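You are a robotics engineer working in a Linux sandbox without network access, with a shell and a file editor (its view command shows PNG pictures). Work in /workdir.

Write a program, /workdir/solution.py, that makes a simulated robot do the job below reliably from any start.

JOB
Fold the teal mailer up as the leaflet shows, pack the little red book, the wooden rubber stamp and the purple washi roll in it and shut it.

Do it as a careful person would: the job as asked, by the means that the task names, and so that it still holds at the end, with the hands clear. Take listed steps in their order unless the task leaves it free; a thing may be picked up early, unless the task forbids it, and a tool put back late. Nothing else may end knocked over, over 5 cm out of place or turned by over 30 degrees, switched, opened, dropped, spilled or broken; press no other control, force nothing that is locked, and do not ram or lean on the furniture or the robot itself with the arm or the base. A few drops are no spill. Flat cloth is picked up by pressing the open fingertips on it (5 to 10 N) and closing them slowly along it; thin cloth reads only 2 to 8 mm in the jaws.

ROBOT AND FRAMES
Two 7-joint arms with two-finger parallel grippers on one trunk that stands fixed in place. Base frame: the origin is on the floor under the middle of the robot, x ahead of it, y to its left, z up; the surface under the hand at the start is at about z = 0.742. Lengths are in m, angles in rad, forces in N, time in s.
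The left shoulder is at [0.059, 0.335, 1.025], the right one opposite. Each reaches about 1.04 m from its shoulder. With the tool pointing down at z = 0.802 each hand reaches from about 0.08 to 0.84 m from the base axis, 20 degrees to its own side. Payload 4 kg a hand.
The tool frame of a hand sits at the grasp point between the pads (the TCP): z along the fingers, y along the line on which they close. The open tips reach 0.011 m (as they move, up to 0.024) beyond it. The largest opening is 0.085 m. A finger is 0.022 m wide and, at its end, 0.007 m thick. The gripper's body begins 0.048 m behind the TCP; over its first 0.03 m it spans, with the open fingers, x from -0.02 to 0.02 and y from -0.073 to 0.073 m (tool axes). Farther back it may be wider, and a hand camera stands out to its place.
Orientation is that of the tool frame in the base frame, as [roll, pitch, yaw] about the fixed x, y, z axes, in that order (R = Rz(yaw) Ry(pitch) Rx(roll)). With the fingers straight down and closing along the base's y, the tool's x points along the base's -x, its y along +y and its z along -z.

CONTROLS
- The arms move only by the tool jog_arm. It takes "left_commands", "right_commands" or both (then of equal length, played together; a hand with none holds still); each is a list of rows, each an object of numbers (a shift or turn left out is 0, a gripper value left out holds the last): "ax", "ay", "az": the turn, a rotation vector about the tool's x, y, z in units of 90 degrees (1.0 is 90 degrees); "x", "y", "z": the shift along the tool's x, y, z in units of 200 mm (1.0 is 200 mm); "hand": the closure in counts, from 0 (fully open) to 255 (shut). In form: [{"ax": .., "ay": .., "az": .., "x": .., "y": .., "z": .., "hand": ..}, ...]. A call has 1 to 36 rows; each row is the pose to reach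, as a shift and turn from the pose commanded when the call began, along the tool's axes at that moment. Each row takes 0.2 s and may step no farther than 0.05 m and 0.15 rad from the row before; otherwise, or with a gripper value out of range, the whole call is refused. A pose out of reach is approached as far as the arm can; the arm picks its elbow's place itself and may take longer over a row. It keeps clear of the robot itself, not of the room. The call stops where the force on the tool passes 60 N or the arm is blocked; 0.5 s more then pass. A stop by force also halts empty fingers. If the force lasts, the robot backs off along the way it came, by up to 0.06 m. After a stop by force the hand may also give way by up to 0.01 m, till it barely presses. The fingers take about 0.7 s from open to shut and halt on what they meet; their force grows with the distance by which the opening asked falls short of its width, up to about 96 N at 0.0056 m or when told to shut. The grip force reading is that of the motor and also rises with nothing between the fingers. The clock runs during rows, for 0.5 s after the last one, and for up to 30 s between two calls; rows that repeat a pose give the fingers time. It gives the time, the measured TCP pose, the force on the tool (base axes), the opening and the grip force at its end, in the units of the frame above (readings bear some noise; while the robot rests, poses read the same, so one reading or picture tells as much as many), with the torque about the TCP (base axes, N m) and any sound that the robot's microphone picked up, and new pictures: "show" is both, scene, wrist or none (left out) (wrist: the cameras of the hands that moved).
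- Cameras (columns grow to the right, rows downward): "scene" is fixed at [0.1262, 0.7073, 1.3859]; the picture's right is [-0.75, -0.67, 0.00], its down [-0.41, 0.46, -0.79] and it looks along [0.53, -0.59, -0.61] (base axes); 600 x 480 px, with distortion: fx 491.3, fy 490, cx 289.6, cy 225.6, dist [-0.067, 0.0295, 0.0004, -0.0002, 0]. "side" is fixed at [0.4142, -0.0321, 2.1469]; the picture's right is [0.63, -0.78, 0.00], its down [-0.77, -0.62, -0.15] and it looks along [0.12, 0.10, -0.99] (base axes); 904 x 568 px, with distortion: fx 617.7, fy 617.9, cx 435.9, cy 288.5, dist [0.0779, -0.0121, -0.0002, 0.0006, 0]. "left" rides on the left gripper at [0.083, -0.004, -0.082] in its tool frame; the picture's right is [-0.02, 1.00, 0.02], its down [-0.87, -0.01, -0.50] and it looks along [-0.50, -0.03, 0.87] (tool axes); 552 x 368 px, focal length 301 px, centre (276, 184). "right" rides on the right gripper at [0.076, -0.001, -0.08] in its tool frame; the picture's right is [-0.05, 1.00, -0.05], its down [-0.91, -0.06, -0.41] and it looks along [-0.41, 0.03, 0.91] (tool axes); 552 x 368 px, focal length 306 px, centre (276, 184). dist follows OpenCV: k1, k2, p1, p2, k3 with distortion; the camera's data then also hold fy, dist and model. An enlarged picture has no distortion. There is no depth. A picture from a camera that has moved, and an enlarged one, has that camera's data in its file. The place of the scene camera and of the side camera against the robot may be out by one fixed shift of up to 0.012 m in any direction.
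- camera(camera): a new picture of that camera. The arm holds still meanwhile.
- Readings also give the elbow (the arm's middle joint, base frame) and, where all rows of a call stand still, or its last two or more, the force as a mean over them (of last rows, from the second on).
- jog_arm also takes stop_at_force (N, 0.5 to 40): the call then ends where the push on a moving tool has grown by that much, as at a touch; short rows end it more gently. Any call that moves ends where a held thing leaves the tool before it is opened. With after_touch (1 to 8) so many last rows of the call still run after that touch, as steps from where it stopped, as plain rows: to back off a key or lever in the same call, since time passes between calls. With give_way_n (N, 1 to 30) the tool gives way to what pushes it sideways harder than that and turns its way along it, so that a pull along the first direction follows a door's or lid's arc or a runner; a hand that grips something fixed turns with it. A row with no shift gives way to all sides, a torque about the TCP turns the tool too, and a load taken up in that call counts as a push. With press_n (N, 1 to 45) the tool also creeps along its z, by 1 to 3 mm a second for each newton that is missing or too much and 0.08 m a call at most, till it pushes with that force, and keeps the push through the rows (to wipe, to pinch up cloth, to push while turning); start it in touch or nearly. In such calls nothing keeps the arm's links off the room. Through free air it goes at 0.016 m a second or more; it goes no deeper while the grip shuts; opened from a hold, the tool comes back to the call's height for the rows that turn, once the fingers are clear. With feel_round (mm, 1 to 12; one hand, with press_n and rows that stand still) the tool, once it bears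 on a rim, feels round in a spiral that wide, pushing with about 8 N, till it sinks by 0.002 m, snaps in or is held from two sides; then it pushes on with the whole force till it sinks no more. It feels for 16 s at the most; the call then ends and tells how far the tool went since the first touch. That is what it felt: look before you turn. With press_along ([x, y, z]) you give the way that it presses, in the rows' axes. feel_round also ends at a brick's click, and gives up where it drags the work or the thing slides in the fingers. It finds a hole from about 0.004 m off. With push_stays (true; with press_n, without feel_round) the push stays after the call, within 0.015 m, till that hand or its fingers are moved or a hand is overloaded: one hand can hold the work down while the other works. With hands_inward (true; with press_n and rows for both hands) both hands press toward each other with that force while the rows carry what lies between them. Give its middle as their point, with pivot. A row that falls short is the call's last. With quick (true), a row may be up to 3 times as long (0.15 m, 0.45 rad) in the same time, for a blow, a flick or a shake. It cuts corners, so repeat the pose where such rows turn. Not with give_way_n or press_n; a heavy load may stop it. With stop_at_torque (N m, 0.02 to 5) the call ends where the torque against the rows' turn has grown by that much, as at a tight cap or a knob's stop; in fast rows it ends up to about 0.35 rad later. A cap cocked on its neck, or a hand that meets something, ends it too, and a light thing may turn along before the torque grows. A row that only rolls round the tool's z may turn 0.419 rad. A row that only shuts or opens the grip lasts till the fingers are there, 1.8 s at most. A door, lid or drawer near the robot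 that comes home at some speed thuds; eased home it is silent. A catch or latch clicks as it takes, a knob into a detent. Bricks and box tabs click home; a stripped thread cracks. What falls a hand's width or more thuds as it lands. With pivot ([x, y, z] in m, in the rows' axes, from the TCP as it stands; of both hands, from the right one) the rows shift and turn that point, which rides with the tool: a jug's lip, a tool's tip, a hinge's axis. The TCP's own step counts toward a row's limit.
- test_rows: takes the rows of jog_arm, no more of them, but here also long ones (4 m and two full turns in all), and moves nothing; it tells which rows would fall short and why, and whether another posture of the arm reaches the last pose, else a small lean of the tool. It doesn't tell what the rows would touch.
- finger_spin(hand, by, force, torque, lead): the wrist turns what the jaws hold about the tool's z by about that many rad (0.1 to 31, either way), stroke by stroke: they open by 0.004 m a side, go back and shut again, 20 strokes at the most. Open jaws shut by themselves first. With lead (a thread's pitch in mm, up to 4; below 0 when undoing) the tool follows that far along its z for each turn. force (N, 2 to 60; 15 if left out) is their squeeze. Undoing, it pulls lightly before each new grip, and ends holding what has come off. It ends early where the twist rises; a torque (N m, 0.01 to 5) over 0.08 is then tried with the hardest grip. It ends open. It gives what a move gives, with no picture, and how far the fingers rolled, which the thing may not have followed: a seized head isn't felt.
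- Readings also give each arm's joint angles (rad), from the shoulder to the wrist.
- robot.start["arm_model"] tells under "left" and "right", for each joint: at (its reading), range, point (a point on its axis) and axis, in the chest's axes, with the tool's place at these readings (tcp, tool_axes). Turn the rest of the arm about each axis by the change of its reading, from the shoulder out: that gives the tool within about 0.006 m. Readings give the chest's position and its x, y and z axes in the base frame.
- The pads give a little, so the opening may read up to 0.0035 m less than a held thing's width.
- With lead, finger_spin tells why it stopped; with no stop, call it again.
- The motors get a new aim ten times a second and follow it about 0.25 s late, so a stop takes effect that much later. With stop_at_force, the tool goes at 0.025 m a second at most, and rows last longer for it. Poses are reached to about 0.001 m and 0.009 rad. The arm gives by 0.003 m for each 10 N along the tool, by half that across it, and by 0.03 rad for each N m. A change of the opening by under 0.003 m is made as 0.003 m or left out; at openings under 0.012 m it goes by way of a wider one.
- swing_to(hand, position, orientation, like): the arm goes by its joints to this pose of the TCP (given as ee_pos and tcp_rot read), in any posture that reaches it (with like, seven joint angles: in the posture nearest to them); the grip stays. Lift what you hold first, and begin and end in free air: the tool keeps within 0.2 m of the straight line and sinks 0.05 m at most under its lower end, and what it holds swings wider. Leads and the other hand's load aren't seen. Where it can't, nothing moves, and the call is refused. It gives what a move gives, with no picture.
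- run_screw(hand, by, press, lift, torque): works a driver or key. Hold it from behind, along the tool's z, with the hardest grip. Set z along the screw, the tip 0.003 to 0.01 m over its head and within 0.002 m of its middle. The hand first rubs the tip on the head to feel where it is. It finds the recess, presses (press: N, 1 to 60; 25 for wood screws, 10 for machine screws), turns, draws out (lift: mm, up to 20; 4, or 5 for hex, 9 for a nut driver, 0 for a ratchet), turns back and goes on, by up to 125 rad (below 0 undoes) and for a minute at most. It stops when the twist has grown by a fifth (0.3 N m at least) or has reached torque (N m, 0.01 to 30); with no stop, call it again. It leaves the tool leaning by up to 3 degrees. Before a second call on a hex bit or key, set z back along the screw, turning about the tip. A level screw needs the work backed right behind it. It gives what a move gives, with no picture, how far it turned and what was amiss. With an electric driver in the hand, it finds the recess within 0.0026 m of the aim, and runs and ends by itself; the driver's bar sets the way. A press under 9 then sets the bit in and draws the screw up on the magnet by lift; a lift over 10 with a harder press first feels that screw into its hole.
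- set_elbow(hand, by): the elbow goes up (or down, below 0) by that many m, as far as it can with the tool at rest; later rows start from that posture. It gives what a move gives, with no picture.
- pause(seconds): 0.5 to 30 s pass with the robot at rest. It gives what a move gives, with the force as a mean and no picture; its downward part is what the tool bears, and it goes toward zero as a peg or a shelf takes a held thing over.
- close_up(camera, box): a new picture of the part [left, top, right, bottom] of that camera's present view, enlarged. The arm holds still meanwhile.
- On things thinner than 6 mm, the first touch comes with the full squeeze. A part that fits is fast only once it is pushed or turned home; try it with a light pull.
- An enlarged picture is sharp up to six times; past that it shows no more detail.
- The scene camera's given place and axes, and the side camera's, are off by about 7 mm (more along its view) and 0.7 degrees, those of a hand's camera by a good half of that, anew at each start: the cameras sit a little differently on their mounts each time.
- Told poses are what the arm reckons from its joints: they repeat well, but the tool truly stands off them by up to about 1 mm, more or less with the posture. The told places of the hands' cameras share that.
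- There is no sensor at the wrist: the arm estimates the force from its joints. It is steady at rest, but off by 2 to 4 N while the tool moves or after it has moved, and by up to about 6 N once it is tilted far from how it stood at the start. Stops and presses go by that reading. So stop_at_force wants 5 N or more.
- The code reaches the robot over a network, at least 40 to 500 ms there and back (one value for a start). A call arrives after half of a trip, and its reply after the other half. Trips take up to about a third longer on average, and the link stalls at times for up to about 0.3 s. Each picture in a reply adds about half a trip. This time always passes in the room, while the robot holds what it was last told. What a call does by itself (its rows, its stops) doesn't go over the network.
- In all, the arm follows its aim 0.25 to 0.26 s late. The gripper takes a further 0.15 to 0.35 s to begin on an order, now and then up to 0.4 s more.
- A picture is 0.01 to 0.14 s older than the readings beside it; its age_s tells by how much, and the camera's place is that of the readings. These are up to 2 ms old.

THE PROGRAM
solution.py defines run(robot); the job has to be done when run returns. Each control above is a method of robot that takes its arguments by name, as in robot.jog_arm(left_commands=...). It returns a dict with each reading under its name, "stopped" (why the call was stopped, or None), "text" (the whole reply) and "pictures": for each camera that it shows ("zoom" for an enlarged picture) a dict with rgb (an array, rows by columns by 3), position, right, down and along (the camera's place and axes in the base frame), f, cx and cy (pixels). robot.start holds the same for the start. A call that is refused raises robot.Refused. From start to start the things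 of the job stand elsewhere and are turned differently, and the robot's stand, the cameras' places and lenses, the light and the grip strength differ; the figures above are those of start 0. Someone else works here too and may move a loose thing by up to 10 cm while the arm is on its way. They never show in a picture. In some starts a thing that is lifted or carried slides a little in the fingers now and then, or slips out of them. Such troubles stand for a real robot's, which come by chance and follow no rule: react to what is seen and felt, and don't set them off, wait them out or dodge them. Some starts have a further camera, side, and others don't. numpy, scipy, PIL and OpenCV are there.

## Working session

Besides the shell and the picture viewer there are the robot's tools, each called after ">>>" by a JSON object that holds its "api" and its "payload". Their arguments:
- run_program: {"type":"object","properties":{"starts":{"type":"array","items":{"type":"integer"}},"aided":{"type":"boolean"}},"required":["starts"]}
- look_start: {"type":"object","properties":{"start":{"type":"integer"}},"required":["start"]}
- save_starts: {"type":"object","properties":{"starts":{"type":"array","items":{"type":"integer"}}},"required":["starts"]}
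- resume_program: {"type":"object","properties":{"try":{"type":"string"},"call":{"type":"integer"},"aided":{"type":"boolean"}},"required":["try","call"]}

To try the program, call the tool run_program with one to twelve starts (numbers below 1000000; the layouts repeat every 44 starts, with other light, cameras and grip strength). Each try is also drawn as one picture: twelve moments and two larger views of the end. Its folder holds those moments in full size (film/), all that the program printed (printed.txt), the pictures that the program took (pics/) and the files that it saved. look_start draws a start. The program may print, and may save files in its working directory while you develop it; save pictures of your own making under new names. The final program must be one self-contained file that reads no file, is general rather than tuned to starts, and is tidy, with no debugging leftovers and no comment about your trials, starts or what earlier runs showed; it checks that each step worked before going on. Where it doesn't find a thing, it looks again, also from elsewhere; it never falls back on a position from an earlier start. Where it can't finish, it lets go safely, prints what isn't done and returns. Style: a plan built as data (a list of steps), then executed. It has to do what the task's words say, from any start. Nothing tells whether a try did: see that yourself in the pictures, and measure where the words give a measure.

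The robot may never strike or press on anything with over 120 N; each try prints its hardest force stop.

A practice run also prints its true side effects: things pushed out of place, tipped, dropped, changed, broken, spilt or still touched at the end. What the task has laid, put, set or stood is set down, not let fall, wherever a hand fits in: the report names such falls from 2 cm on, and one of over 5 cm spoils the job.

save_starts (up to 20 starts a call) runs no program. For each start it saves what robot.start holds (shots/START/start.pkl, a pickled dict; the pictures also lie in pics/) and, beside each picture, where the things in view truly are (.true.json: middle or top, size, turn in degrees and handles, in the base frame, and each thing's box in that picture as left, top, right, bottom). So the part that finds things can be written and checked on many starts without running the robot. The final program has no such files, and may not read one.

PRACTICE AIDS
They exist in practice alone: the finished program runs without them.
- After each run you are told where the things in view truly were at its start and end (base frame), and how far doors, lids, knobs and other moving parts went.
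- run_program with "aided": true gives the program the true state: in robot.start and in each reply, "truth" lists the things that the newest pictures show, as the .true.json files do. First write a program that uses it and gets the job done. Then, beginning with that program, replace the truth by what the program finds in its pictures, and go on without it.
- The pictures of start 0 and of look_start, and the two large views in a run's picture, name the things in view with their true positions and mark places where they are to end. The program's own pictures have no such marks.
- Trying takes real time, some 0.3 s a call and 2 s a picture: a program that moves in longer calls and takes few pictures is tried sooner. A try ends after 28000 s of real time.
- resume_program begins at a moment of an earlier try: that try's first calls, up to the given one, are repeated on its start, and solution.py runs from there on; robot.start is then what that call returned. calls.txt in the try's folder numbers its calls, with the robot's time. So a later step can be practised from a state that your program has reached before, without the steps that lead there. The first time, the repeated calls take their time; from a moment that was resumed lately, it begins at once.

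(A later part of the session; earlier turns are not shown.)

```bash
cd /workdir && cat src/d_fold.py
```

```text
# ---------------------------------------------------------------- ways of handling card

def moved(pose, by):
    return pose._replace(tcp=pose.tcp + by)


def travel(job, height=130, **goals):
    """Up, across and down to a pose, with one hand or both."""
    paths = {}
    for hand, goal in goals.items():
        now = job.hands.asked(hand)
        paths[hand] = [pose._replace(tcp=pose.tcp + Z * max(0, height - tips_of(pose)[2])) for pose in (now, goal)] + [goal]
    job.hands.go_together(paths)


def travel_round(job, **goals):
    """Up, out to the hand's own side where it has room to turn, and in and down to a pose."""
    paths = {}
    for hand, goal in goals.items():
        raised = [pose._replace(tcp=pose.tcp + Z * max(0, 100 - tips_of(pose)[2])) for pose in (job.hands.asked(hand), goal)]
        aside = [pose._replace(tcp=pose.tcp + SIDE[hand] * Y * max(0, 230 - SIDE[hand] * (pose.tcp - 60 * pose.rotation[:, 2])[1])) for pose in raised]
        paths[hand] = [raised[0], *aside, raised[1], goal]
    job.hands.go_together(paths)


def over(spot, rotation, width, height):
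    """The pose with the lowest edge of the fingertips at this height over a spot."""
    lowest = HALF_FINGER * abs(rotation[2, 0]) + (width / 2 + TIP) * abs(rotation[2, 1])
    return tips_at((*spot, height + lowest), rotation, width)


def hold_down(job, hand, force=25):
    """Press the fingertips, which stand a little over the card, down on it."""
    hands = job.hands
    pose = hands.asked(hand)
    hands.go(hand, over(tips_of(pose)[:2], pose.rotation, pose.width, CARD - 0.4 * force), step=5)
    for _ in range(3):
        missing = force - hands.force(hand)[2]
        if missing < 4:
            return
        hands.go(hand, hands.shifted(hand, -Z * min(10, 0.6 * missing)), step=5)


def let_go(job, hand, height=15):
    hands = job.hands
    sunk = hands.tips(hand)[2] - tips_of(hands.asked(hand))[2]
    hands.go(hand, hands.shifted(hand, Z * (sunk + height)), step=12)


def pad_at(point, toward, rotation, width):
    """The pose that puts the end of the pad which faces this way at the point."""
    across = rotation[:, 1] * np.sign(rotation[:, 1] @ toward)
    return tips_at(point + across * width / 2, rotation, width)


class Edge(namedtuple("Edge", "panel spot inward leaning")):
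    """Where a pad takes a flat panel by a cut edge, and how the hand stands at each angle of the panel."""

    def pad(self, point, angle=0):
        return pad_at(point, self.inward, self.leaning(angle), 45)

    def beside(self, gap, height):
        return self.pad(np.append(self.spot, height) - self.inward * gap)


def take_edge(job, hand, edge, push, overlap):
    """Press a pad against a cut edge. Returns the pose for each angle of the panel as it is raised.

    The pad circles below the crease, so the edge first rises by friction and then slides up the pad.
    """
    hands, inward = job.hands, edge.inward
    hands.go(hand, edge.beside(6, -0.8), edge.beside(3, -0.8), step=5)
    free, depth = hands.force(hand), -3.0
    for _ in range(8):
        missing = push - (free - hands.force(hand)) @ inward
        if missing < 1:
            break
        depth += np.clip(0.9 * missing, 2, 7)
        hands.go(hand, edge.beside(-depth, -0.8), step=3)
    crease = job.mailer.crease(edge.panel, edge.spot)
    radius = (np.append(edge.spot, 0) + inward * depth - crease.point) @ crease.out

    def pose_at(angle):
        eased = np.interp(angle, (30, 80), (0, depth - 3))
        tip = behind_edge(crease, angle, radius + eased, overlap)
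        return edge.pad(np.maximum(tip, (-np.inf, -np.inf, -0.5 if angle < 90 else -np.inf)), angle)

    return pose_at


def against(crease, angle, radius, rotation):
    """The pose in which the shut fingertips bear on a panel's back."""
    ahead = crease.ahead(angle)
    stand_out = max(finger_stands_out(rotation, s * rotation[:, 1], ahead) for s in (1, -1))
    return tips_at(crease.back_face(angle, radius) - ahead * stand_out, rotation)


def behind_edge(crease, angle, radius, overlap):
    """Where a pad's end is that overlaps a rising panel's edge, and bears on its back once it is past upright."""
    if angle < 90:
        return crease.back_face(angle, radius) - overlap * Z
    return crease.back_face(angle, radius - overlap)


def crease_down(job, hand, pose_at, angle, last):
    """Press a wall over, slowly as the card yields, and keep it there till its crease has set."""
    hands = job.hands
    for _ in range(16):
        if np.linalg.norm(hands.force(hand)) < 32:
            angle = min(angle + 5, last)
        hands.go(hand, pose_at(angle), step=1.5, rest=2)
        if angle == last:
            break
    hands.go(hand, pose_at(angle), rest=25)


def hold_front_wall(job, hand, aside=1.0):
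    """Take the mailer by its front wall, from the other hand if that holds it."""
    hands, other, s = job.hands, OTHER[hand], SIDE[hand]

    def astride(width):
        return tips_at((-59.7, 42 * aside * s, 45), stance(90 * s, (-1, 25 * aside * s)), width)

    ready = moved(astride(44), -8 * X if job.mailer.bend["front"] < 86 else 0)
    if job.holder:
        travel_round(job, **{hand: ready})
    else:
        hands.go(hand, moved(ready, (-70, 120 * s, 90)), moved(ready, (-40, 0, 60)), moved(ready, 40 * Z), ready)
    hands.go(hand, *map(astride, spread(40, 0.7, 5)), rest=4)
    if job.holder:
        hands.go(other, hands.shifted(other, width=30), rest=4)
    hands.go(hand, hands.shifted(hand, -4 * Z))
    job.holder = hand
    job.look()


def leave_front_wall(job):
    hands, hand = job.hands, job.holder
    hands.go(hand, hands.shifted(hand, 3 * Z), hands.shifted(hand, 3 * Z, 30), rest=4)
    hands.go(hand, hands.shifted(hand, 45 * Z), hands.shifted(hand, (-70, 0, 70)), hands.shifted(hand, (-70, 170 * SIDE[hand], 90)))
    job.holder = None


# ---------------------------------------------------------------- the folds

FACING = 20
USUAL_JOINTS = (-0.3, 0.5, -0.8, 1.5, 0.4, 1.4, 2.5)


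def stand_ready(job):
    """Bring an arm that starts in an odd posture to the usual one."""
    hands = job.hands
    for hand in SIDE:
        if np.abs(np.subtract(hands.reading[hand + "_joint angles"], USUAL_JOINTS)).max() > 1.4:
            hands.swing(hand, hands.asked(hand)._replace(rotation=stance(0)), USUAL_JOINTS[:6] + (-0.5,))


def square_up(job):
    """Push the flat blank by two corners till it faces the robot, within easy reach and clear of the tray."""
    hands, mailer = job.hands, job.mailer
    x, y, z = mailer.origin
    goal = np.array([max(425, min(x - 22, job.tray[0] - 75)), max(np.clip(y, 230, 270), job.tray[1] + 355), z])
    for _ in range(3):
        start, yaw = mailer.origin.copy(), mailer.yaw
        if abs(FACING - yaw) < 3 and np.all(np.abs(goal - start) < (12, 20, 99)):
            return
        stages = [Mailer(start + (goal - start) * part, yaw + (FACING - yaw) * part) for part in spread(0, 1, 0.1)]
        ready, paths = {}, {}
        for hand, s in SIDE.items():
            inward = X * np.sign(stages[5].from_base(stages[6].to_base((0, 158 * s, 0)))[0])
            rotation = stance(0, 20 * inward[:2])
            pushing = over((-72 * inward[0], 159 * s), rotation, 0, 0.3)
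            ready[hand] = pushing._replace(tcp=pushing.tcp + (-6 * inward[0], 5 * s, 14.7))
            path = [ready[hand]._replace(tcp=ready[hand].tcp - 14.7 * Z)]
            path += [Pose(mailer.from_base(stage.to_base(pushing.tcp)), turn(Z, stage.yaw - yaw) @ rotation, 0) for stage in stages]
            paths[hand] = path + [path[-1]._replace(tcp=path[-1].tcp + 5 * (s * Y - inward) + up * Z) for up in (0, 50)]
        travel(job, 60, **ready)
        hands.go_together(paths, step=12)
        job.look()
    raise Failed("the blank would not turn")


def raise_front(job):
    hands = job.hands
    edge = Edge("front", (-132, -38), X, lambda angle: stance(-90, (-7, np.interp(angle, (40, 100), (0, -17)))))
    travel(job, 60, left=over((38, 12), stance(90, (0, 32)), 0, 10), right=edge.beside(8, 15))
    hold_down(job, "left", 30)
    job.look("front")
    pose_at = take_edge(job, "right", edge, 8, 12)
    hands.go("right", *map(pose_at, spread(9, 150, 4.5)))
    crease_down(job, "right", pose_at, 150, 175)
    job.look("front")
    hands.go("right", *map(pose_at, spread(165, 65, 10)))
    job.expect("front", 163)
    job.look("front")


def raise_back(job):
    hands = job.hands

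    def leaning(angle):
        part = np.interp(angle, (30, 75), (0, 1))
        return stance(109 - 19 * part, (7, 2 + 23 * part))

    edge = Edge("back", (234.5, 103), np.array([-cos(19), -sin(19), 0]), leaning)
    let_go(job, "left")
    travel(job, 100, right=over((-15, 5), stance(180, (-10, -15)), 0, 10), left=edge.beside(8, 15))
    hold_down(job, "right")
    job.look("back")
    pose_at = take_edge(job, "left", edge, 5, 14)
    hands.go("left", *map(pose_at, spread(4, 98, 3)), rest=12)
    job.look("back")
    hands.go("left", *map(pose_at, spread(90, 56, 8)), moved(pose_at(56), (25, 0, 30)))
    job.expect("back", 88)
    job.look("back")


def overfold_back(job):
    hands, mailer = job.hands, job.mailer
    crease, start = mailer.crease("back", (0, 10)), mailer.bend["back"] + 0.7 * mailer.bend["lid"]

    def leaning(angle):
        return stance(90, (np.interp(angle, (40, 100, 130, 160), (-5, 20, 20, 0)), 10))

    def by_flap(angle, away=(0, 0, 0)):
        return tips_at(behind_edge(crease, angle, 251, 18) + BACKING * X + away, leaning(angle))

    def on_back(angle, radius):
        return against(crease, angle, radius, leaning(angle))

    let_go(job, "right")
    travel(job, 100, right=over((0, -172), stance(-90, (0, -30)), 70, 10), left=by_flap(start, (30, 110, -50)))
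    hold_down(job, "right")
    job.look("back")
    hands.go("left", by_flap(start, (30, 0, 0)), *[by_flap(a) for a in spread(start, 90, 6)],
             *[on_back(a, 233) for a in spread(96, 126, 6)], on_back(128, 140), on_back(128, 60))
    crease_down(job, "left", lambda angle: on_back(angle, 60), 135, 180)
    job.look("back")
    hands.go("left", *[on_back(a, 60) for a in spread(165, 125, 10)], on_back(120, 140), *[on_back(a, 233) for a in spread(116, 68, 8)])
    job.expect("back", 163)
    mailer.bend["lid"] = -10
    let_go(job, "right")
    job.look("back")


def slide_mailer(job, x, y, yaw, from_tray):
    """Slide the mailer by its front wall to where both arms have room at its sides."""
    hands, mailer = job.hands, job.mailer
    held = hands.asked(job.holder)
    hands.go(job.holder, moved(held, 4 * Z))
    mailer.origin[:2], mailer.yaw = (x, max(y, job.tray[1] + from_tray)), yaw
    hands.go(job.holder, moved(held, 4 * Z), moved(held, 4 * Z), held, step=12)
    job.look()


def at_ear(hand, wall, angle, radius=44):
    """The pose in which the side of the shut fingers bears on an ear, low down."""
    s, outward = SIDE[hand], PANELS[wall].out
    crease = Crease(59 * outward + 95 * s * Y + 27 * Z, s * Y, -outward)
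    lean = np.interp(angle, (0, 120), (-12, -10) if wall == "back" else (14, 5))
    return against(crease, angle, radius, stance(12 * s, (lean, 54 * s)))


def fold_ear(job, hand, wall):
    """Sweep an ear round till it lies against its wall, so that it springs back to square."""
    hands, name = job.hands, f"{hand} {wall} ear"
    way = [(0, 85), (-34, 88), (-50, 68), (-40, 50), *[(a, np.interp(a, (-30, 120), (47, 40))) for a in spread(-30, 176, 8)]]
    hands.go(hand, *[at_ear(hand, wall, *place) for place in way], step=20, rest=18)
    job.look(name)
    way = [*[(a, 40) for a in spread(166, 76, 10)], (30, 90)]
    hands.go(hand, *[at_ear(hand, wall, *place) for place in way])
    job.expect(name, 163)
    job.look(name)


def fold_ears(job, hand):
    outside = at_ear(hand, "back", 15, 100)
    travel_round(job, **{hand: outside})
    job.look()
    if job.mailer.bend["back"] > 85:
        inside = [tips_at((x, 84 * SIDE[hand], 42), outside.rotation) for x in (15, 54, 30)]
        job.hands.go(hand, *inside, outside, step=20)
        job.mailer.bend["back"] = 83
        job.look()
    fold_ear(job, hand, "back")
    fold_ear(job, hand, "front")


def square_back_wall(job, hand):
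    """Folding its ears leaves the back wall leaning out: push it upright again by a wing of the lid."""
    s = SIDE[hand]

    def push(angle):
        return pad_at(job.mailer.bent(back=angle).spot(hand + " wing", (208, 132 * s, 0)), -X, stance(90 * s, (0, 35 * s)), 45)

    travel_round(job, **{hand: moved(push(68), 60 * s * Y)})
    job.look("back")
    job.hands.go(hand, *[push(a) for a in spread(68, 89, 3)], rest=2)
    job.hands.go(hand, push(82), moved(push(82), 60 * s * Y))
    job.mailer.bend["back"] = 89
    job.look("back")


def raise_side(job, hand):
    hands, s = job.hands, SIDE[hand]
    edge = Edge(hand + " outer", (0, 249.5 * s), -s * Y, lambda angle: stance(0, (0, s * np.interp(angle, (30, 70), (7, 20)))))
    travel_round(job, **{hand: edge.beside(8, 15)})
    job.look(edge.panel)
    pose_at = take_edge(job, hand, edge, 4, 14)
    hands.go(hand, *map(pose_at, spread(5, 92, 3.5)), rest=10)
    job.look(edge.panel)
    hands.go(hand, *map(pose_at, spread(86, 56, 8)), moved(pose_at(56), (0, 20 * s, 30)))
    job.expect(edge.panel, 90)
    job.look(edge.panel)


def roll_side(job, hand):
    """Bend the inner wall over with one finger, and pinch it to the outer wall so that its tabs go home."""
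    hands, mailer, s = job.hands, job.mailer, SIDE[hand]
    outer, start = mailer.crease(hand + " outer", (-20, 0)), mailer.bend[hand + " outer"]

    def push(angle, away=0, up=0):
        tip = behind_edge(outer, angle, 148, 16) + (0, (TIP + away) * s, up)
        return pad_at(tip, s * Y, stance(0, (0, 20 * s)), 75)

    def roll(angle, squeeze=0):
        height = np.interp(angle, (60, 140, 158, 175), (79, 74.6, 74.6, 80))
        inner = Crease(np.array([-20, s * np.interp(angle, (0, 120), (98.2, 91.6)), height]), Z, -s * Y)
        lean = np.interp(angle, (90, 150, 158, 175), (20, -4, -4, 1))
        rotation = stance(0, (np.interp(angle, (0, 80), (0, -8)), lean * s))
        ahead = inner.ahead(angle)
        tip = inner.back_face(angle, 61) - ahead * finger_stands_out(rotation, s * rotation[:, 1], ahead)
        width = (100 - s * tip[1]) / cos(lean) - 37 * sin(min(lean, 0)) - squeeze if angle > 80 else 75
        return pad_at(tip + s * Y * squeeze / 2, s * Y, rotation, width)

    hands.go(hand, push(start, 25, 45), rest=2)
    hands.go(hand, push(start, 25), *map(push, spread(start, 90, 6)), *map(roll, spread(10, 90, 8)), step=20)
    hands.go(hand, *map(roll, spread(90, 156, 3)))
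    job.look(hand + " inner")
    hands.go(hand, *map(roll, spread(159, 177, 3)), roll(180, 2.5), rest=6)
    job.look(hand + " inner")
    hands.go(hand, hands.shifted(hand, width=35), rest=4)
    pressing = over((-5, 92 * s), stance(0, (-17, -8 * s)), 0, 90)
    hands.go(hand, hands.shifted(hand, 75 * Z), pressing, rest=4)
    job.look(hand + " inner")
    hands.go(hand, moved(pressing, -24 * Z), step=4, rest=3)
    job.look(hand + " inner")
    hands.go(hand, pressing, tips_at((-40, 240 * s, 120), stance(0, (0, 15 * s))), step=20)
    mailer.bend.update({f"{hand} {part}": 90 for part in ("outer", "top", "inner", "front ear", "back ear")})
    job.look(hand + " inner")
```

```bash
cd /workdir && cat src/e_pack.py src/f_shut.py src/z_plan.py dev/harness.py dev/b2
```

```text
# ---------------------------------------------------------------- packing

TRAY = 6.0
Thing = namedtuple("Thing", "middle yaw length width height")
Berth = namedtuple("Berth", "spot lean")
BERTHS = {"book": Berth((4, 12), -5), "stamp": Berth((-22, -20), 0), "roll": Berth((28, -18), -11)}


def pick(job, name):
    """Take a thing from the tray with the right hand, across its width."""
    hands, thing = job.hands, job.find(name)
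    camera = 70 + wrap(thing.yaw - job.mailer.yaw - 70, 180)
    rotation = turn(Z, camera - 180) @ stance(180, (BERTHS[name].lean, 0))
    spot = job.mailer.from_base(thing.middle)[:2]

    def astride(width, height=TRAY + 3):
        return over(spot, rotation, width, height)

    wide = min(OPEN, thing.width + 18)
    travel(job, 110, right=astride(wide, 45))
    hands.go("right", astride(wide), *map(astride, spread(wide, thing.width - 2, 4)), step=12, rest=4)
    hands.go("right", hands.shifted("right", 100 * Z), step=25)
    job.look()
    return thing


def pack(job, name):
    hands, berth = job.hands, BERTHS[name]
    thing = pick(job, name)
    down = over(berth.spot, stance(180, (berth.lean, 0)), hands.asked("right").width, CARD + 3)
    above = moved(down, (min(0, -15 - berth.spot[0]), 0, 100))
    hands.go("right", moved(above, -200 * Y), above, moved(down, 70 * Z), moved(down, 8 * Z), step=25)
    hands.go("right", moved(down, -3 * Z), step=3, stop_at_force=5)
    hands.go("right", hands.shifted("right", width=thing.width + 7), rest=4)
    job.look()
    if name == "book":
        push_book_aside(job, thing)
    hands.go("right", hands.shifted("right", 60 * Z), above._replace(width=hands.asked("right").width), step=25)
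    job.look()


def push_book_aside(job, book):
    """The open hand fits only in the middle of the box, so the book is slid to the left wall."""
    hands, rotation = job.hands, stance(180, (-5, 0))
    stop = tips_at((0, 105, 25), stance(12, (0, 54)))
    hands.go("left", moved(stop, (0, 60, 90)), moved(stop, 30 * Y), stop)
    behind = over((4, BERTHS["book"].spot[1] - book.width / 2 - BACKING - 3), rotation, 0, CARD + 8)
    ahead = over((4, 77 - book.width - TIP), rotation, 0, CARD + 8)
    hands.go("right", hands.shifted("right", 25 * Z), hands.shifted("right", 30 * Z), hands.shifted("right", 30 * Z, 0), rest=5)
    hands.go("right", moved(behind, 18 * Z), behind, ahead, moved(ahead, -8 * Y), step=8)
    hands.go("left", moved(stop, (0, 80, 60)))

# ---------------------------------------------------------------- shutting

def fold_wing(job, hand):
    """Roll a wing round with one finger and pinch it toward the lid, so that it springs back to square."""
    hands, mailer, s, name = job.hands, job.mailer, SIDE[hand], hand + " wing"
    crease = mailer.crease(name, (188, 0))
    rotation = turn(Y, 90 - mailer.bend["back"] - mailer.bend["lid"]) @ stance(90 * s, (0, 55 * s))
    back = rotation[:, 1] * np.sign(rotation[:, 1] @ crease.up)

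    def roll(angle, radius=None):
        ahead = crease.ahead(angle)
        tip = crease.back_face(angle, radius or np.interp(angle, (80, 150), (48, 32))) - ahead * finger_stands_out(rotation, back, ahead)
        width = (tip - crease.point) @ crease.up + CARD / 2 + np.interp(angle, (95, 125), (14, 0)) if angle > 90 else 64
        return pad_at(tip, -crease.up, rotation, width)

    hands.go(hand, moved(roll(-20), 70 * s * Y))
    job.look(name)
    hands.go(hand, *map(roll, spread(-20, 100, 8)), *map(roll, spread(105, 160, 5)), step=20, rest=18)
    job.look(name)
    hands.go(hand, *map(roll, spread(150, 70, 8)), roll(40, 110))
    job.expect(name, 168)
    job.look(name)


def at_flap(mailer, lid, flap, width=0.0):
    """Where the right hand is that holds the tuck flap from the side."""
    state = mailer.bent(lid=lid, flap=flap)
    crease = state.crease("flap")
    rotation = np.column_stack([-crease.along(flap), np.cross(crease.along(flap), Y), Y])
    return tips_at(state.spot("flap", (293, -58, CARD / 2)), rotation, width)


def fold_flap(job):
    hands, mailer = job.hands, job.mailer
    lid = mailer.bend["lid"]
    astride = at_flap(mailer, lid, 0, 60)
    hands.go("right", moved(astride, -110 * Y), moved(astride, -50 * Y))
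    job.look("flap")
    hands.go("right", *[at_flap(mailer, lid, 0, width) for width in spread(60, 0.7, 6)], step=20, rest=4)
    hands.go("right", *[at_flap(mailer, lid, flap, 0.7) for flap in spread(0, 94, 5)])
    mailer.bend["flap"] = 94
    job.look("flap")


def astride_ridge(mailer, lid, flap):
    """Where the left hand is that has one fingertip on the lid and one on the tuck flap."""
    state = mailer.bent(lid=lid, flap=flap)
    on_lid, on_flap = state.spot("lid", (186, 10, 0)), state.spot("flap", (283, 10, 0))
    span = on_lid - on_flap
    return tips_at((on_lid + on_flap) / 2, stance(90, (-bearing(span[::2]), 0)), np.linalg.norm(span))


def shut_lid(job):
    """Lower the lid by its flap, squeeze the flap in behind the front wall and press the lid home."""
    hands, mailer = job.hands, job.mailer
    leave_front_wall(job)
    mailer.bend["back"] = 90
    hands.go("right", *[at_flap(mailer, lid, 94, 0.7) for lid in spread(mailer.bend["lid"], 44, 2.5)])
    mailer.bend["lid"] = 44
    job.look("lid")
    astride = astride_ridge(mailer, 44, 94)
    hands.go("left", moved(astride, (0, 150, 70)), moved(astride, 70 * Z), moved(astride, 20 * Z))
    hands.go("left", astride, step=5)
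    hands.go("right", hands.shifted("right", width=9), rest=6)
    hands.go("right", hands.shifted("right", -40 * Y), hands.shifted("right", (0, -110, 60)), step=12)
    job.look("lid")
    hands.go("left", *[astride_ridge(mailer, 44, flap) for flap in spread(94, 114, 5)], rest=3)
    job.look("lid")
    hands.go("left", *[astride_ridge(mailer, lid, 114) for lid in spread(44, 65, 1.5)])
    mailer.bend.update(lid=65, flap=110)
    job.look("lid")
    lean, width = stance_angles("left", hands.asked("left").rotation)[1], hands.asked("left").width

    def on_lid(lid, width):
        return pad_at(mailer.bent(lid=lid).spot("lid", (186, 10, 0)), -X, stance(90, (np.interp(lid, (65, 85), (lean, 0)), 0)), width)

    hands.go("left", *[on_lid(65, w) for w in spread(width, 80, 4)], rest=2)
    job.look("lid")
    hands.go("left", *[on_lid(lid, 80) for lid in spread(65, 95, 1.5)], rest=15)
    mailer.bend.update(lid=90, flap=90)
    job.look("lid")
    hands.go("left", hands.shifted("left", 20 * Z), hands.shifted("left", (0, 100, 120)), step=15)
    job.look("lid")

# ---------------------------------------------------------------- the plan

class Job:
    def __init__(self, robot):
        self.robot = robot
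        self.mailer = Mailer()
        self.hands = Hands(robot, self.mailer)
        self.holder = None

    def expect(self, name, furthest):
        self.mailer.bend[name] = 0.6 * (furthest - 15)


def survey(job):
    job.look()
    job.tray = np.mean([job.robot.T[n]["centre"] for n in ("little red book", "wooden rubber stamp", "purple washi roll") if n in job.robot.T], axis=0) * 1000
    stand_ready(job)


Step = namedtuple("Step", "what action arguments", defaults=[()])

PLAN = [
    Step("find the blank", survey),
    Step("turn the blank to face the robot", square_up),
    Step("raise the front wall", raise_front),
    Step("raise the back wall", raise_back),
    Step("raise the back wall", overfold_back),
    Step("take hold of the front wall", hold_front_wall, ["right"]),
    Step("draw the mailer out", slide_mailer, [500, 230, 10, 365]),
    Step("fold the left ears in", fold_ears, ["left"]),
    Step("change hands", hold_front_wall, ["left"]),
    Step("fold the right ears in", fold_ears, ["right"]),
    Step("set the back wall upright", square_back_wall, ["right"]),
    Step("raise the right outer wall", raise_side, ["right"]),
    Step("roll the right inner wall in", roll_side, ["right"]),
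    Step("change hands", hold_front_wall, ["right"]),
    Step("raise the left outer wall", raise_side, ["left"]),
    Step("roll the left inner wall in", roll_side, ["left"]),
    Step("draw the box to the tray", slide_mailer, [490, 200, 0, 270]),
    Step("let go of the front wall", leave_front_wall),
    Step("pack the book", pack, ["book"]),
    Step("pack the stamp", pack, ["stamp"]),
    Step("pack the washi roll", pack, ["roll"]),
    Step("take hold of the front wall", hold_front_wall, ["right", 0.5]),
    Step("fold the left wing in", fold_wing, ["left"]),
    Step("let go of the front wall", leave_front_wall),
    Step("take hold of the front wall", hold_front_wall, ["left", 0.5]),
    Step("fold the right wing in", fold_wing, ["right"]),
    Step("fold the tuck flap in", fold_flap),
    Step("shut the lid", shut_lid),
]

# ================= dev harness
import pickle, base64, inspect, traceback, time
np.set_printoptions(precision=1, suppress=True, linewidth=200)
LOG = None; SHOWN={}
def log(*a):
    if LOG: print(*a, file=LOG, flush=True)
    else: print(*a)
def short(n): return ''.join(w[0] for w in n.split()) if ' ' in n else n
TRUE = {'front':'front wall','back':'back wall','lid':'lid','flap':'tuck flap'}
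for s_ in SIDE:
    TRUE.update({s_+' front ear':s_+' front ear',s_+' back ear':s_+' back ear',s_+' outer':s_+' outer wall',s_+' top':s_+' wall top',s_+' inner':s_+' inner wall',s_+' wing':s_+' lid wing'})
def fmt(v,p=1): return '('+' '.join(f'{x:.{p}f}' for x in v)+')'
class Spy:
    def __init__(s, robot, calls=0):
        s.robot=robot; s.calls=calls; s.start=robot.start; s.Refused=robot.Refused; s.job=None; s.T={}; s.note(robot.start)
    def note(s,r):
        for t in r.get('truth') or []: s.T[t['name'].replace('teal mailer ','')]=t
    def __getattr__(s,name):
        def call(**kw):
            r=getattr(s.robot,name)(**kw); s.calls+=1
            if name not in ('camera','close_up'): s.T={}
            s.note(r)
            if 'left_ee_pos' in r and s.job:
                H=s.job.hands; old=H.reading; H.reading=r; out=[]
                who=[f for f in inspect.stack(0)[1:6] if f.function not in ('go','go_together','call','send','swing')][0]
                for h in SIDE:
                    if h+'_commands' in kw or kw.get('hand')==h:
                        e=''
                        if h+'_commands' in kw:
                            c=kw[h+'_commands'][-1]; a=H.aim[h]; p=a.tcp+a.rotation@np.array([c['x'],c['y'],c['z']])*200
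                            e=' e'+fmt((H.read_pose(h).tcp-p)@s.job.mailer.axes)
                        out.append(f"{h[0].upper()}{fmt(H.tips(h))}{e} F{fmt(H.force(h),0)} w{H.width(h):.1f}"+(f" g{r[h+'_gripper_force']:.0f}" if r[h+'_gripper_force']>2 and H.width(h)>.5 else '')+(' T'+fmt(np.array(r[h+'_wrist_torque'])@s.job.mailer.axes) if np.linalg.norm(r[h+'_wrist_torque'])>.9 else '')+(' J'+fmt(r[h+'_joint angles']) if r['stopped'] or 'approached as' in r['text'] else ''))
                    elif np.linalg.norm(H.force(h))>7: out.append(f"{h[0]}F{fmt(H.force(h),0)}")
                H.reading=old
                log(f"{s.calls} {r['clock']:.0f}s {who.function}",*out)
                for l in r['text'].split('\n'):
                    if not l.startswith(('clock','left_','right_','chest')) and 'joints allow' not in l: log('   !',l[:200].split('; the commanded')[0])
            return r
        return call
def true_pose(T,m):
    ref={'back wall':(59,0),'front wall':(-59,0),'left outer wall':(0,98.2),'right outer wall':(0,-98.2)}
    pairs=[(v,np.array(T[n]['pivot'][:2])*1000) for n,v in ref.items() if n in T]
    if 'teal mailer' not in T: return None
    c=np.array(T['teal mailer']['centre'][:2])*1000; y=T['teal mailer']['yaw']+90; pairs.append(((0,0),c))
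    def res(p): return np.r_[np.concatenate([p[:2]+turn(Z,p[2])[:2,:2]@v-w for v,w in pairs]),wrap(p[2]-y)]
    return least_squares(res,[*c,wrap(y)]).x
def pixel(pic,P):
    d=np.asarray(P,float)/1000-np.array(pic['position']); z=d@np.array(pic['along'])
    return np.array([pic['cx']+pic['f']*(d@np.array(pic['right']))/z,pic['cy']+pic['f']*(d@np.array(pic['down']))/z]),z
def snap(job,cam='scene',at=(20,0,70),half=190):
    pic=job.fixed[cam]; (u,v),d=pixel(pic,job.mailer.to_base(at)); r=half/1000*pic['f']/d; H,W=pic['shape']
    job.robot.close_up(camera=cam,box=[int(max(0,u-r*W/H)),int(max(0,v-r)),int(min(W,u+r*W/H)),int(min(H,v+r))])
class TruthJob(Job):
    def look(job,*names,at=(20,0,70),half=190):
        R=job.robot; m=job.mailer; first=not m.origin.any()
        if not first:
            snap(job,at=at,half=half)
            for h in SIDE: R.camera(camera=h)
        T=R.T; p=true_pose(T,m)
        if first: m.origin[2]=(sum(T['teal mailer']['foot_top_z'])+T['teal mailer']['centre'][2])/3*1000-1.5
        d=m.from_base([*p[:2],0])[:2]; dy=p[2]-m.yaw; m.origin[:2]=p[:2]; m.yaw=p[2]
        for n,t in TRUE.items():
            if t in T: m.bend[n]=T[t]['now']
        log(f"{R.calls}   LOOK moved{fmt([*d,dy])} z{T['teal mailer']['centre'][2]*1000-m.origin[2]-1.5:.0f} tilt {T['teal mailer']['tilt']}",' '.join(f"{short(n)}={m.bend[n]:.0f}{'' if t in T else '?'}" for n,t in TRUE.items() if abs(m.bend[n]-SHOWN.get(n,0))>1.5 and not SHOWN.update({n:m.bend[n]})),*[k+fmt([*m.from_base(np.array(T[n]['centre'])*1000),wrap(T[n]['yaw']-m.yaw,180)],0) for k,n in NAMES.items() if n in T and np.linalg.norm(np.array(T[n]['centre'])-SHOWN.get(k,0))>.0015 and not SHOWN.update({k:T[n]['centre']})])
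        pickle.dump(dict(T=T,origin=m.origin,yaw=m.yaw,bend=m.bend,names=names,poses={h:tuple(job.hands.read_pose(h)) for h in SIDE}),open(f'look_{R.calls:03d}.pkl','wb'))
    def find(job,name):
        R=job.robot; n=NAMES[name]
        if n not in R.T: R.camera(camera='scene')
        t=R.T[n]; sz=np.array(t['size'])*1000; log('NOTE',t)
        return Thing(np.array(t['centre'])*1000,t['yaw'] if name!='roll' else 110,*sz)
NAMES={'book':'little red book','stamp':'wooden rubber stamp','roll':'purple washi roll'}
class DryJob(Job):
    def find(job,name): return Thing(np.array([{'book':690,'stamp':500,'roll':330}[name],-150,755.]),{'book':25,'stamp':195,'roll':110}[name],*{'book':(80,60,16),'stamp':(48,42,17),'roll':(52,52,16)}[name])
    def look(job,*a,**k): pass
DRY_SKIP=('survey','square_up')
def dump_state(job):
    H=job.hands
    return dict(calls=job.robot.calls,mailer=job.mailer.__dict__,aim={h:tuple(p) for h,p in H.aim.items()},reading={k:v for k,v in H.reading.items() if k not in('pictures','truth')},
        extra={k:v for k,v in job.__dict__.items() if k not in ('robot','mailer','hands','eyes')})
def run(robot):
    global LOG
    LOG=open('log.txt','w'); st=pickle.loads(base64.b64decode(DEV_STATE)) if DEV_STATE else None
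    spy=Spy(robot,st['calls'] if st else 0)
    if st: spy.start={**st['reading'],'pictures':{}}
    job=TruthJob(spy); spy.job=job
    if st:
        job.mailer.__dict__.update(st['mailer']); job.hands.aim={h:Pose(*p) for h,p in st['aim'].items()}; job.__dict__.update(st['extra'])
    else: job.fixed={c:{**{k:v for k,v in p.items() if k!='rgb'},'shape':p['rgb'].shape[:2]} for c,p in robot.start['pictures'].items()}
    try:
        for i in range(DEV_FIRST,len(PLAN)+1):
            pickle.dump(dump_state(job),open(f'state_{i:02d}.pkl','wb'))
            if i>DEV_LAST or i==len(PLAN): break
            log(f'== {i} {PLAN[i].what}'); PLAN[i].action(job,*PLAN[i].arguments)
    except Exception: log(traceback.format_exc()[-900:]); print('EXC')
#!/usr/bin/env python3
# dev/b2 [last] | dev/b2 RUN first [last]
import sys,glob,base64,pickle,py_compile,os
os.chdir('/workdir'); a=sys.argv[1:]; state=''; first=0; last=99
if len(a)==1: last=int(a[0])
if len(a)>=2:
    r=a[0].split(':'); d=glob.glob(f'runs/{int(r[0]):03d}_start'+(r[1] if len(r)>1 else '*'))[0]; first=int(a[1]); last=int(a[2]) if len(a)>2 else 99
    raw=open(glob.glob(f'{d}/**/state_{first:02d}.pkl',recursive=True)[0],'rb').read(); state=base64.b64encode(raw).decode()
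    print('resume',os.path.basename(d),'call',pickle.loads(raw)['calls'])
s='\n'.join(open(f).read().rstrip('\n')+'\n' for f in sorted(glob.glob('src/*.py')))
open('solution.py','w').write(s+f'\nDEV_STATE={state!r}\nDEV_FIRST={first}\nDEV_LAST={last}\n'+open('dev/harness.py').read()); py_compile.compile('solution.py',doraise=True)
```

```bash
cd /workdir && diff /tmp/src_v1/d_fold.py src/d_fold.py; cat dev/l dev/last dev/d4 dev/ed.py
```

```text
3a4,7
> def moved(pose, by):
>     return pose._replace(tcp=pose.tcp + by)
> 
> 
53,54c57,58
< class Edge(namedtuple("Edge", "panel spot inward rotation width")):
<     """Where a pad takes a flat panel by a cut edge, and how the hand stands for it."""
---
> class Edge(namedtuple("Edge", "panel spot inward leaning")):
>     """Where a pad takes a flat panel by a cut edge, and how the hand stands at each angle of the panel."""
56,57c60,61
<     def pad(self, point):
<         return pad_at(point, self.inward, self.rotation, self.width)
---
>     def pad(self, point, angle=0):
>         return pad_at(point, self.inward, self.leaning(angle), 45)
63,64c67,71
< def lift_by_edge(job, hand, edge, push, angle):
<     """Press a pad against a cut edge, raise the panel by it and let it sink back as far as it will."""
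---
> def take_edge(job, hand, edge, push, overlap):
>     """Press a pad against a cut edge. Returns the pose for each angle of the panel as it is raised.
> 
>     The pad circles below the crease, so the edge first rises by friction and then slides up the pad.
>     """
74d80
<     given = depth + (hands.tips(hand) - tips_of(hands.asked(hand))) @ inward
76,80c82,89
<     crease = crease._replace(point=crease.point + inward * given)
<     contact = np.append(edge.spot, -0.5) + inward * depth
<     way = [(0, a) for a in spread(1, angle, 3)] + [(5, angle - 7), (15, angle - 17), (30, angle - 27)]
<     hands.go(hand, *[edge.pad(crease.carry(contact - inward * away, a)) for away, a in way], step=15)
<     job.expect(edge.panel, angle - 5)
---
>     radius = (np.append(edge.spot, 0) + inward * depth - crease.point) @ crease.out
> 
>     def pose_at(angle):
>         eased = np.interp(angle, (30, 80), (0, depth - 3))
>         tip = behind_edge(crease, angle, radius + eased, overlap)
>         return edge.pad(np.maximum(tip, (-np.inf, -np.inf, -0.5 if angle < 90 else -np.inf)), angle)
> 
>     return pose_at
109,111c118,120
< def on_front_wall(hand, width):
<     """Where a hand stands astride the front wall."""
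<     return tips_at((-59.7, 42 * SIDE[hand], 45), stance(90 * SIDE[hand], (-1, 25 * SIDE[hand])), width)
---
> def hold_front_wall(job, hand, aside=1.0):
>     """Take the mailer by its front wall, from the other hand if that holds it."""
>     hands, other, s = job.hands, OTHER[hand], SIDE[hand]
112a122,123
>     def astride(width):
>         return tips_at((-59.7, 42 * aside * s, 45), stance(90 * s, (-1, 25 * aside * s)), width)
114,119c125,130
< def hold_front_wall(job, hand):
<     """Take the mailer by its front wall, from the other hand if that holds it."""
<     hands, other = job.hands, OTHER[hand]
<     astride = on_front_wall(hand, 44)
<     travel_round(job, **{hand: astride if job.holder else astride._replace(tcp=astride.tcp - 8 * X)})
<     hands.go(hand, *[on_front_wall(hand, width) for width in spread(40, 0.7, 5)], rest=4)
---
>     ready = moved(astride(44), -8 * X if job.mailer.bend["front"] < 86 else 0)
>     if job.holder:
>         travel_round(job, **{hand: ready})
>     else:
>         hands.go(hand, moved(ready, (-70, 120 * s, 90)), moved(ready, (-40, 0, 60)), moved(ready, 40 * Z), ready)
>     hands.go(hand, *map(astride, spread(40, 0.7, 5)), rest=4)
126a138,144
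> def leave_front_wall(job):
>     hands, hand = job.hands, job.holder
>     hands.go(hand, hands.shifted(hand, 3 * Z), hands.shifted(hand, 3 * Z, 30), rest=4)
>     hands.go(hand, hands.shifted(hand, 45 * Z), hands.shifted(hand, (-70, 0, 70)), hands.shifted(hand, (-70, 170 * SIDE[hand], 90)))
>     job.holder = None
> 
> 
167,168c185,186
<     hands, mailer = job.hands, job.mailer
<     edge = Edge("front", (-132, -30), X, stance(-90, (-7, 0)), 45)
---
>     hands = job.hands
>     edge = Edge("front", (-132, -38), X, lambda angle: stance(-90, (-7, np.interp(angle, (40, 100), (0, -17)))))
172,182c190,192
<     lift_by_edge(job, "right", edge, 9, 65)
<     job.look("front")
<     crease, start = mailer.crease("front", edge.spot), mailer.bend["front"]
< 
<     def push(angle, away=0):
<         part = np.interp(angle, (40, 100), (0, 1))
<         tip = behind_edge(crease, angle, 70, 12) - X * away - Y * 12 * part
<         return pad_at(tip, X, stance(-90, (-7, -17 * part)), edge.width)
< 
<     hands.go("right", push(start, 14), push(start, 3), *[push(a) for a in spread(start, 150, 6)], step=20)
<     crease_down(job, "right", push, 150, 175)
---
>     pose_at = take_edge(job, "right", edge, 8, 12)
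>     hands.go("right", *map(pose_at, spread(9, 150, 4.5)))
>     crease_down(job, "right", pose_at, 150, 175)
184c194
<     hands.go("right", *[push(a) for a in spread(165, 65, 10)])
---
>     hands.go("right", *map(pose_at, spread(165, 65, 10)))
190,192c200,206
<     hands, mailer = job.hands, job.mailer
<     inward = np.array([-cos(19), -sin(19), 0])
<     edge = Edge("back", (234.5, 103), inward, stance(109, -7 * inward[:2]), 45)
---
>     hands = job.hands
> 
>     def leaning(angle):
>         part = np.interp(angle, (30, 75), (0, 1))
>         return stance(109 - 19 * part, (7, 2 + 23 * part))
> 
>     edge = Edge("back", (234.5, 103), np.array([-cos(19), -sin(19), 0]), leaning)
197,206c211,212
<     lift_by_edge(job, "left", edge, 6, 50)
<     job.look("back")
<     crease, start = mailer.crease("back", edge.spot), mailer.bend["back"] + 0.6 * mailer.bend["lid"]
< 
<     def push(angle, away=0, up=0):
<         part = np.interp(angle, (25, 70), (0, 1))
<         tip = behind_edge(crease, angle, 172, 14) + (away, 0, up)
<         return pad_at(tip, inward, stance(109 - 19 * part, (7, 2 + 23 * part)), edge.width)
< 
<     hands.go("left", push(start, 16), push(start, 4), *[push(a) for a in spread(start, 98, 4)], step=20, rest=12)
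---
>     pose_at = take_edge(job, "left", edge, 5, 14)
>     hands.go("left", *map(pose_at, spread(4, 98, 3)), rest=12)
208c214
<     hands.go("left", *[push(a) for a in spread(90, 56, 8)], push(56, 25, 30))
---
>     hands.go("left", *map(pose_at, spread(90, 56, 8)), moved(pose_at(56), (25, 0, 30)))
241c247
< def draw_out(job):
---
> def slide_mailer(job, x, y, yaw, from_tray):
245,246c251,253
<     mailer.origin[:2], mailer.yaw = (500, max(230, job.tray[1] + 365)), 10
<     hands.go(job.holder, held, step=12)
---
>     hands.go(job.holder, moved(held, 4 * Z))
>     mailer.origin[:2], mailer.yaw = (x, max(y, job.tray[1] + from_tray)), yaw
>     hands.go(job.holder, moved(held, 4 * Z), moved(held, 4 * Z), held, step=12)
261c268
<     way = [(0, 85), (-38, 80), (-62, 56), *[(a, np.interp(a, (60, 120), (44, 40))) for a in spread(-48, 176, 8)]]
---
>     way = [(0, 85), (-34, 88), (-50, 68), (-40, 50), *[(a, np.interp(a, (-30, 120), (47, 40))) for a in spread(-30, 176, 8)]]
271c278,279
<     travel_round(job, **{hand: at_ear(hand, "back", 15, 100)})
---
>     outside = at_ear(hand, "back", 15, 100)
>     travel_round(job, **{hand: outside})
272a281,285
>     if job.mailer.bend["back"] > 85:
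>         inside = [tips_at((x, 84 * SIDE[hand], 42), outside.rotation) for x in (15, 54, 30)]
>         job.hands.go(hand, *inside, outside, step=20)
>         job.mailer.bend["back"] = 83
>         job.look()
282c295
<         return pad_at(job.mailer.bent(back=angle).spot(hand + " wing", (208, 132 * s, 0)), -X, stance(90 * s, (0, 20 * s)), 45)
---
>         return pad_at(job.mailer.bent(back=angle).spot(hand + " wing", (208, 132 * s, 0)), -X, stance(90 * s, (0, 35 * s)), 45)
284c297
<     travel_round(job, **{hand: push(68)._replace(tcp=push(68).tcp + 60 * s * Y)})
---
>     travel_round(job, **{hand: moved(push(68), 60 * s * Y)})
286,287c299,300
<     job.hands.go(hand, *[push(a) for a in spread(68, 90, 3)], rest=2)
<     job.hands.go(hand, push(82), push(82)._replace(tcp=push(82).tcp + 60 * s * Y))
---
>     job.hands.go(hand, *[push(a) for a in spread(68, 89, 3)], rest=2)
>     job.hands.go(hand, push(82), moved(push(82), 60 * s * Y))
293,294c306,307
<     hands, mailer, s = job.hands, job.mailer, SIDE[hand]
<     edge = Edge(hand + " outer", (0, 249.5 * s), -s * Y, stance(0, (0, 7 * s)), 45)
---
>     hands, s = job.hands, SIDE[hand]
>     edge = Edge(hand + " outer", (0, 249.5 * s), -s * Y, lambda angle: stance(0, (0, s * np.interp(angle, (30, 70), (7, 20)))))
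297,307c310,311
<     lift_by_edge(job, hand, edge, 5, 50)
<     job.look(edge.panel)
<     crease = mailer.crease(edge.panel, edge.spot)
<     start = mailer.bend[edge.panel] + (mailer.bend[hand + " top"] + mailer.bend[hand + " inner"]) / 2
< 
<     def push(angle, away=0, up=0):
<         part = np.interp(angle, (30, 70), (0, 1))
<         tip = behind_edge(crease, angle, 148, 14) + (0, away * s, up)
<         return pad_at(tip, edge.inward, stance(0, (0, (7 + 13 * part) * s)), edge.width)
< 
<     hands.go(hand, push(start, 16), push(start, 4), *[push(a) for a in spread(start, 92, 4)], step=20, rest=12)
---
>     pose_at = take_edge(job, hand, edge, 4, 14)
>     hands.go(hand, *map(pose_at, spread(5, 92, 3.5)), rest=10)
309c313
<     hands.go(hand, *[push(a) for a in spread(86, 56, 8)], push(56, 20, 30))
---
>     hands.go(hand, *map(pose_at, spread(86, 56, 8)), moved(pose_at(56), (0, 20 * s, 30)))
324,325c328,330
<         inner = Crease(np.array([-20, s * np.interp(angle, (0, 120), (98.2, 91.6)), np.interp(angle, (60, 150), (79, 74.6))]), Z, -s * Y)
<         lean = np.interp(angle, (90, 160), (20, 0))
---
>         height = np.interp(angle, (60, 140, 158, 175), (79, 74.6, 74.6, 80))
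>         inner = Crease(np.array([-20, s * np.interp(angle, (0, 120), (98.2, 91.6)), height]), Z, -s * Y)
>         lean = np.interp(angle, (90, 150, 158, 175), (20, -4, -4, 1))
328,329c333,334
<         tip = inner.back_face(angle, 52) - ahead * finger_stands_out(rotation, s * rotation[:, 1], ahead)
<         width = (100 - s * tip[1]) / cos(lean) - squeeze if angle > 80 else 75
---
>         tip = inner.back_face(angle, 61) - ahead * finger_stands_out(rotation, s * rotation[:, 1], ahead)
>         width = (100 - s * tip[1]) / cos(lean) - 37 * sin(min(lean, 0)) - squeeze if angle > 80 else 75
333,335c338,339
<     hands.go(hand, push(start, 25), *[push(a) for a in spread(start, 90, 6)], *[roll(a) for a in spread(10, 90, 8)], step=20)
<     job.look(hand + " inner")
<     hands.go(hand, *[roll(a) for a in spread(90, 150, 3)])
---
>     hands.go(hand, push(start, 25), *map(push, spread(start, 90, 6)), *map(roll, spread(10, 90, 8)), step=20)
>     hands.go(hand, *map(roll, spread(90, 156, 3)))
337c341
<     hands.go(hand, *[roll(a) for a in spread(150, 177, 3)], roll(180, 2.5), rest=6)
---
>     hands.go(hand, *map(roll, spread(159, 177, 3)), roll(180, 2.5), rest=6)
340c344,349
<     hands.go(hand, hands.shifted(hand, 80 * Z))
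---
>     pressing = over((-5, 92 * s), stance(0, (-17, -8 * s)), 0, 90)
>     hands.go(hand, hands.shifted(hand, 75 * Z), pressing, rest=4)
>     job.look(hand + " inner")
>     hands.go(hand, moved(pressing, -24 * Z), step=4, rest=3)
>     job.look(hand + " inner")
>     hands.go(hand, pressing, tips_at((-40, 240 * s, 120), stance(0, (0, 15 * s))), step=20)
#!/bin/bash
# dev/l [start|all] [run]: log of the newest (or numbered) run; all = brief for every start
cd /workdir/runs; r=${2:+$(printf %03d $2)}; r=${r:-$(ls | tail -1 | cut -c1-3)}
if [ "$1" = all ]; then for d in ${r}_*; do echo "# $d"; grep -E "LOOK|!|Failed|Error|NOTE" $d/log.txt | sed 's/   LOOK moved//; s/ z-\?0 tilt 0//' | cut -c1-170; done
else for d in ${r}_start${1:-*}; do echo "# $d"; sed 's/ z-\?0 tilt 0//' $d/log.txt | cut -c1-190; done; fi
#!/bin/bash
# [S=start] dev/last N [cols w suffix] : montage of the last N pictures of the newest run
cd /workdir; d=runs/$(ls runs | grep "start${S:-[0-9]*}\$" | tail -1); dev/mont.py ${2:-3} ${3:-520} $(ls $d/pics/*${4}.png | tail -n $1)
#!/bin/bash
# [P="x y yaw;..."] dev/d4 first last
cd /workdir; IFS=';' read -ra A <<< "${P:-415 222 22;420 300 18;512 225 22;475 300 22}"
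for p in "${A[@]}"; do (python3 dev/dry.py $p $@ 2>&1 | grep -E "LIMIT|HANDS|TABLE|j6=|Error|^[0-9]" | sed -E 's/ [a-z ]+:-?[0-9]+\([^)]*\)//g' | awk '/^[0-9]/{h=$1;next}{print h,$0}' > "/tmp/d_$p.txt") & done; wait; for p in "${A[@]}"; do echo "-- $p"; cat "/tmp/d_$p.txt"; done
def sub(path,*pairs):
    path='/workdir/'+path; s=open(path).read()
    for a,b in zip(pairs[::2],pairs[1::2]):
        assert s.count(a)>=1,('missing',a); s=s.replace(a,b)
    open(path,'w').write(s)
def between(path,a,b,new):
    path='/workdir/'+path; s=open(path).read(); i=s.index(a); j=s.index(b,i) if b else len(s); open(path,'w').write(s[:i]+new+s[j:])
```

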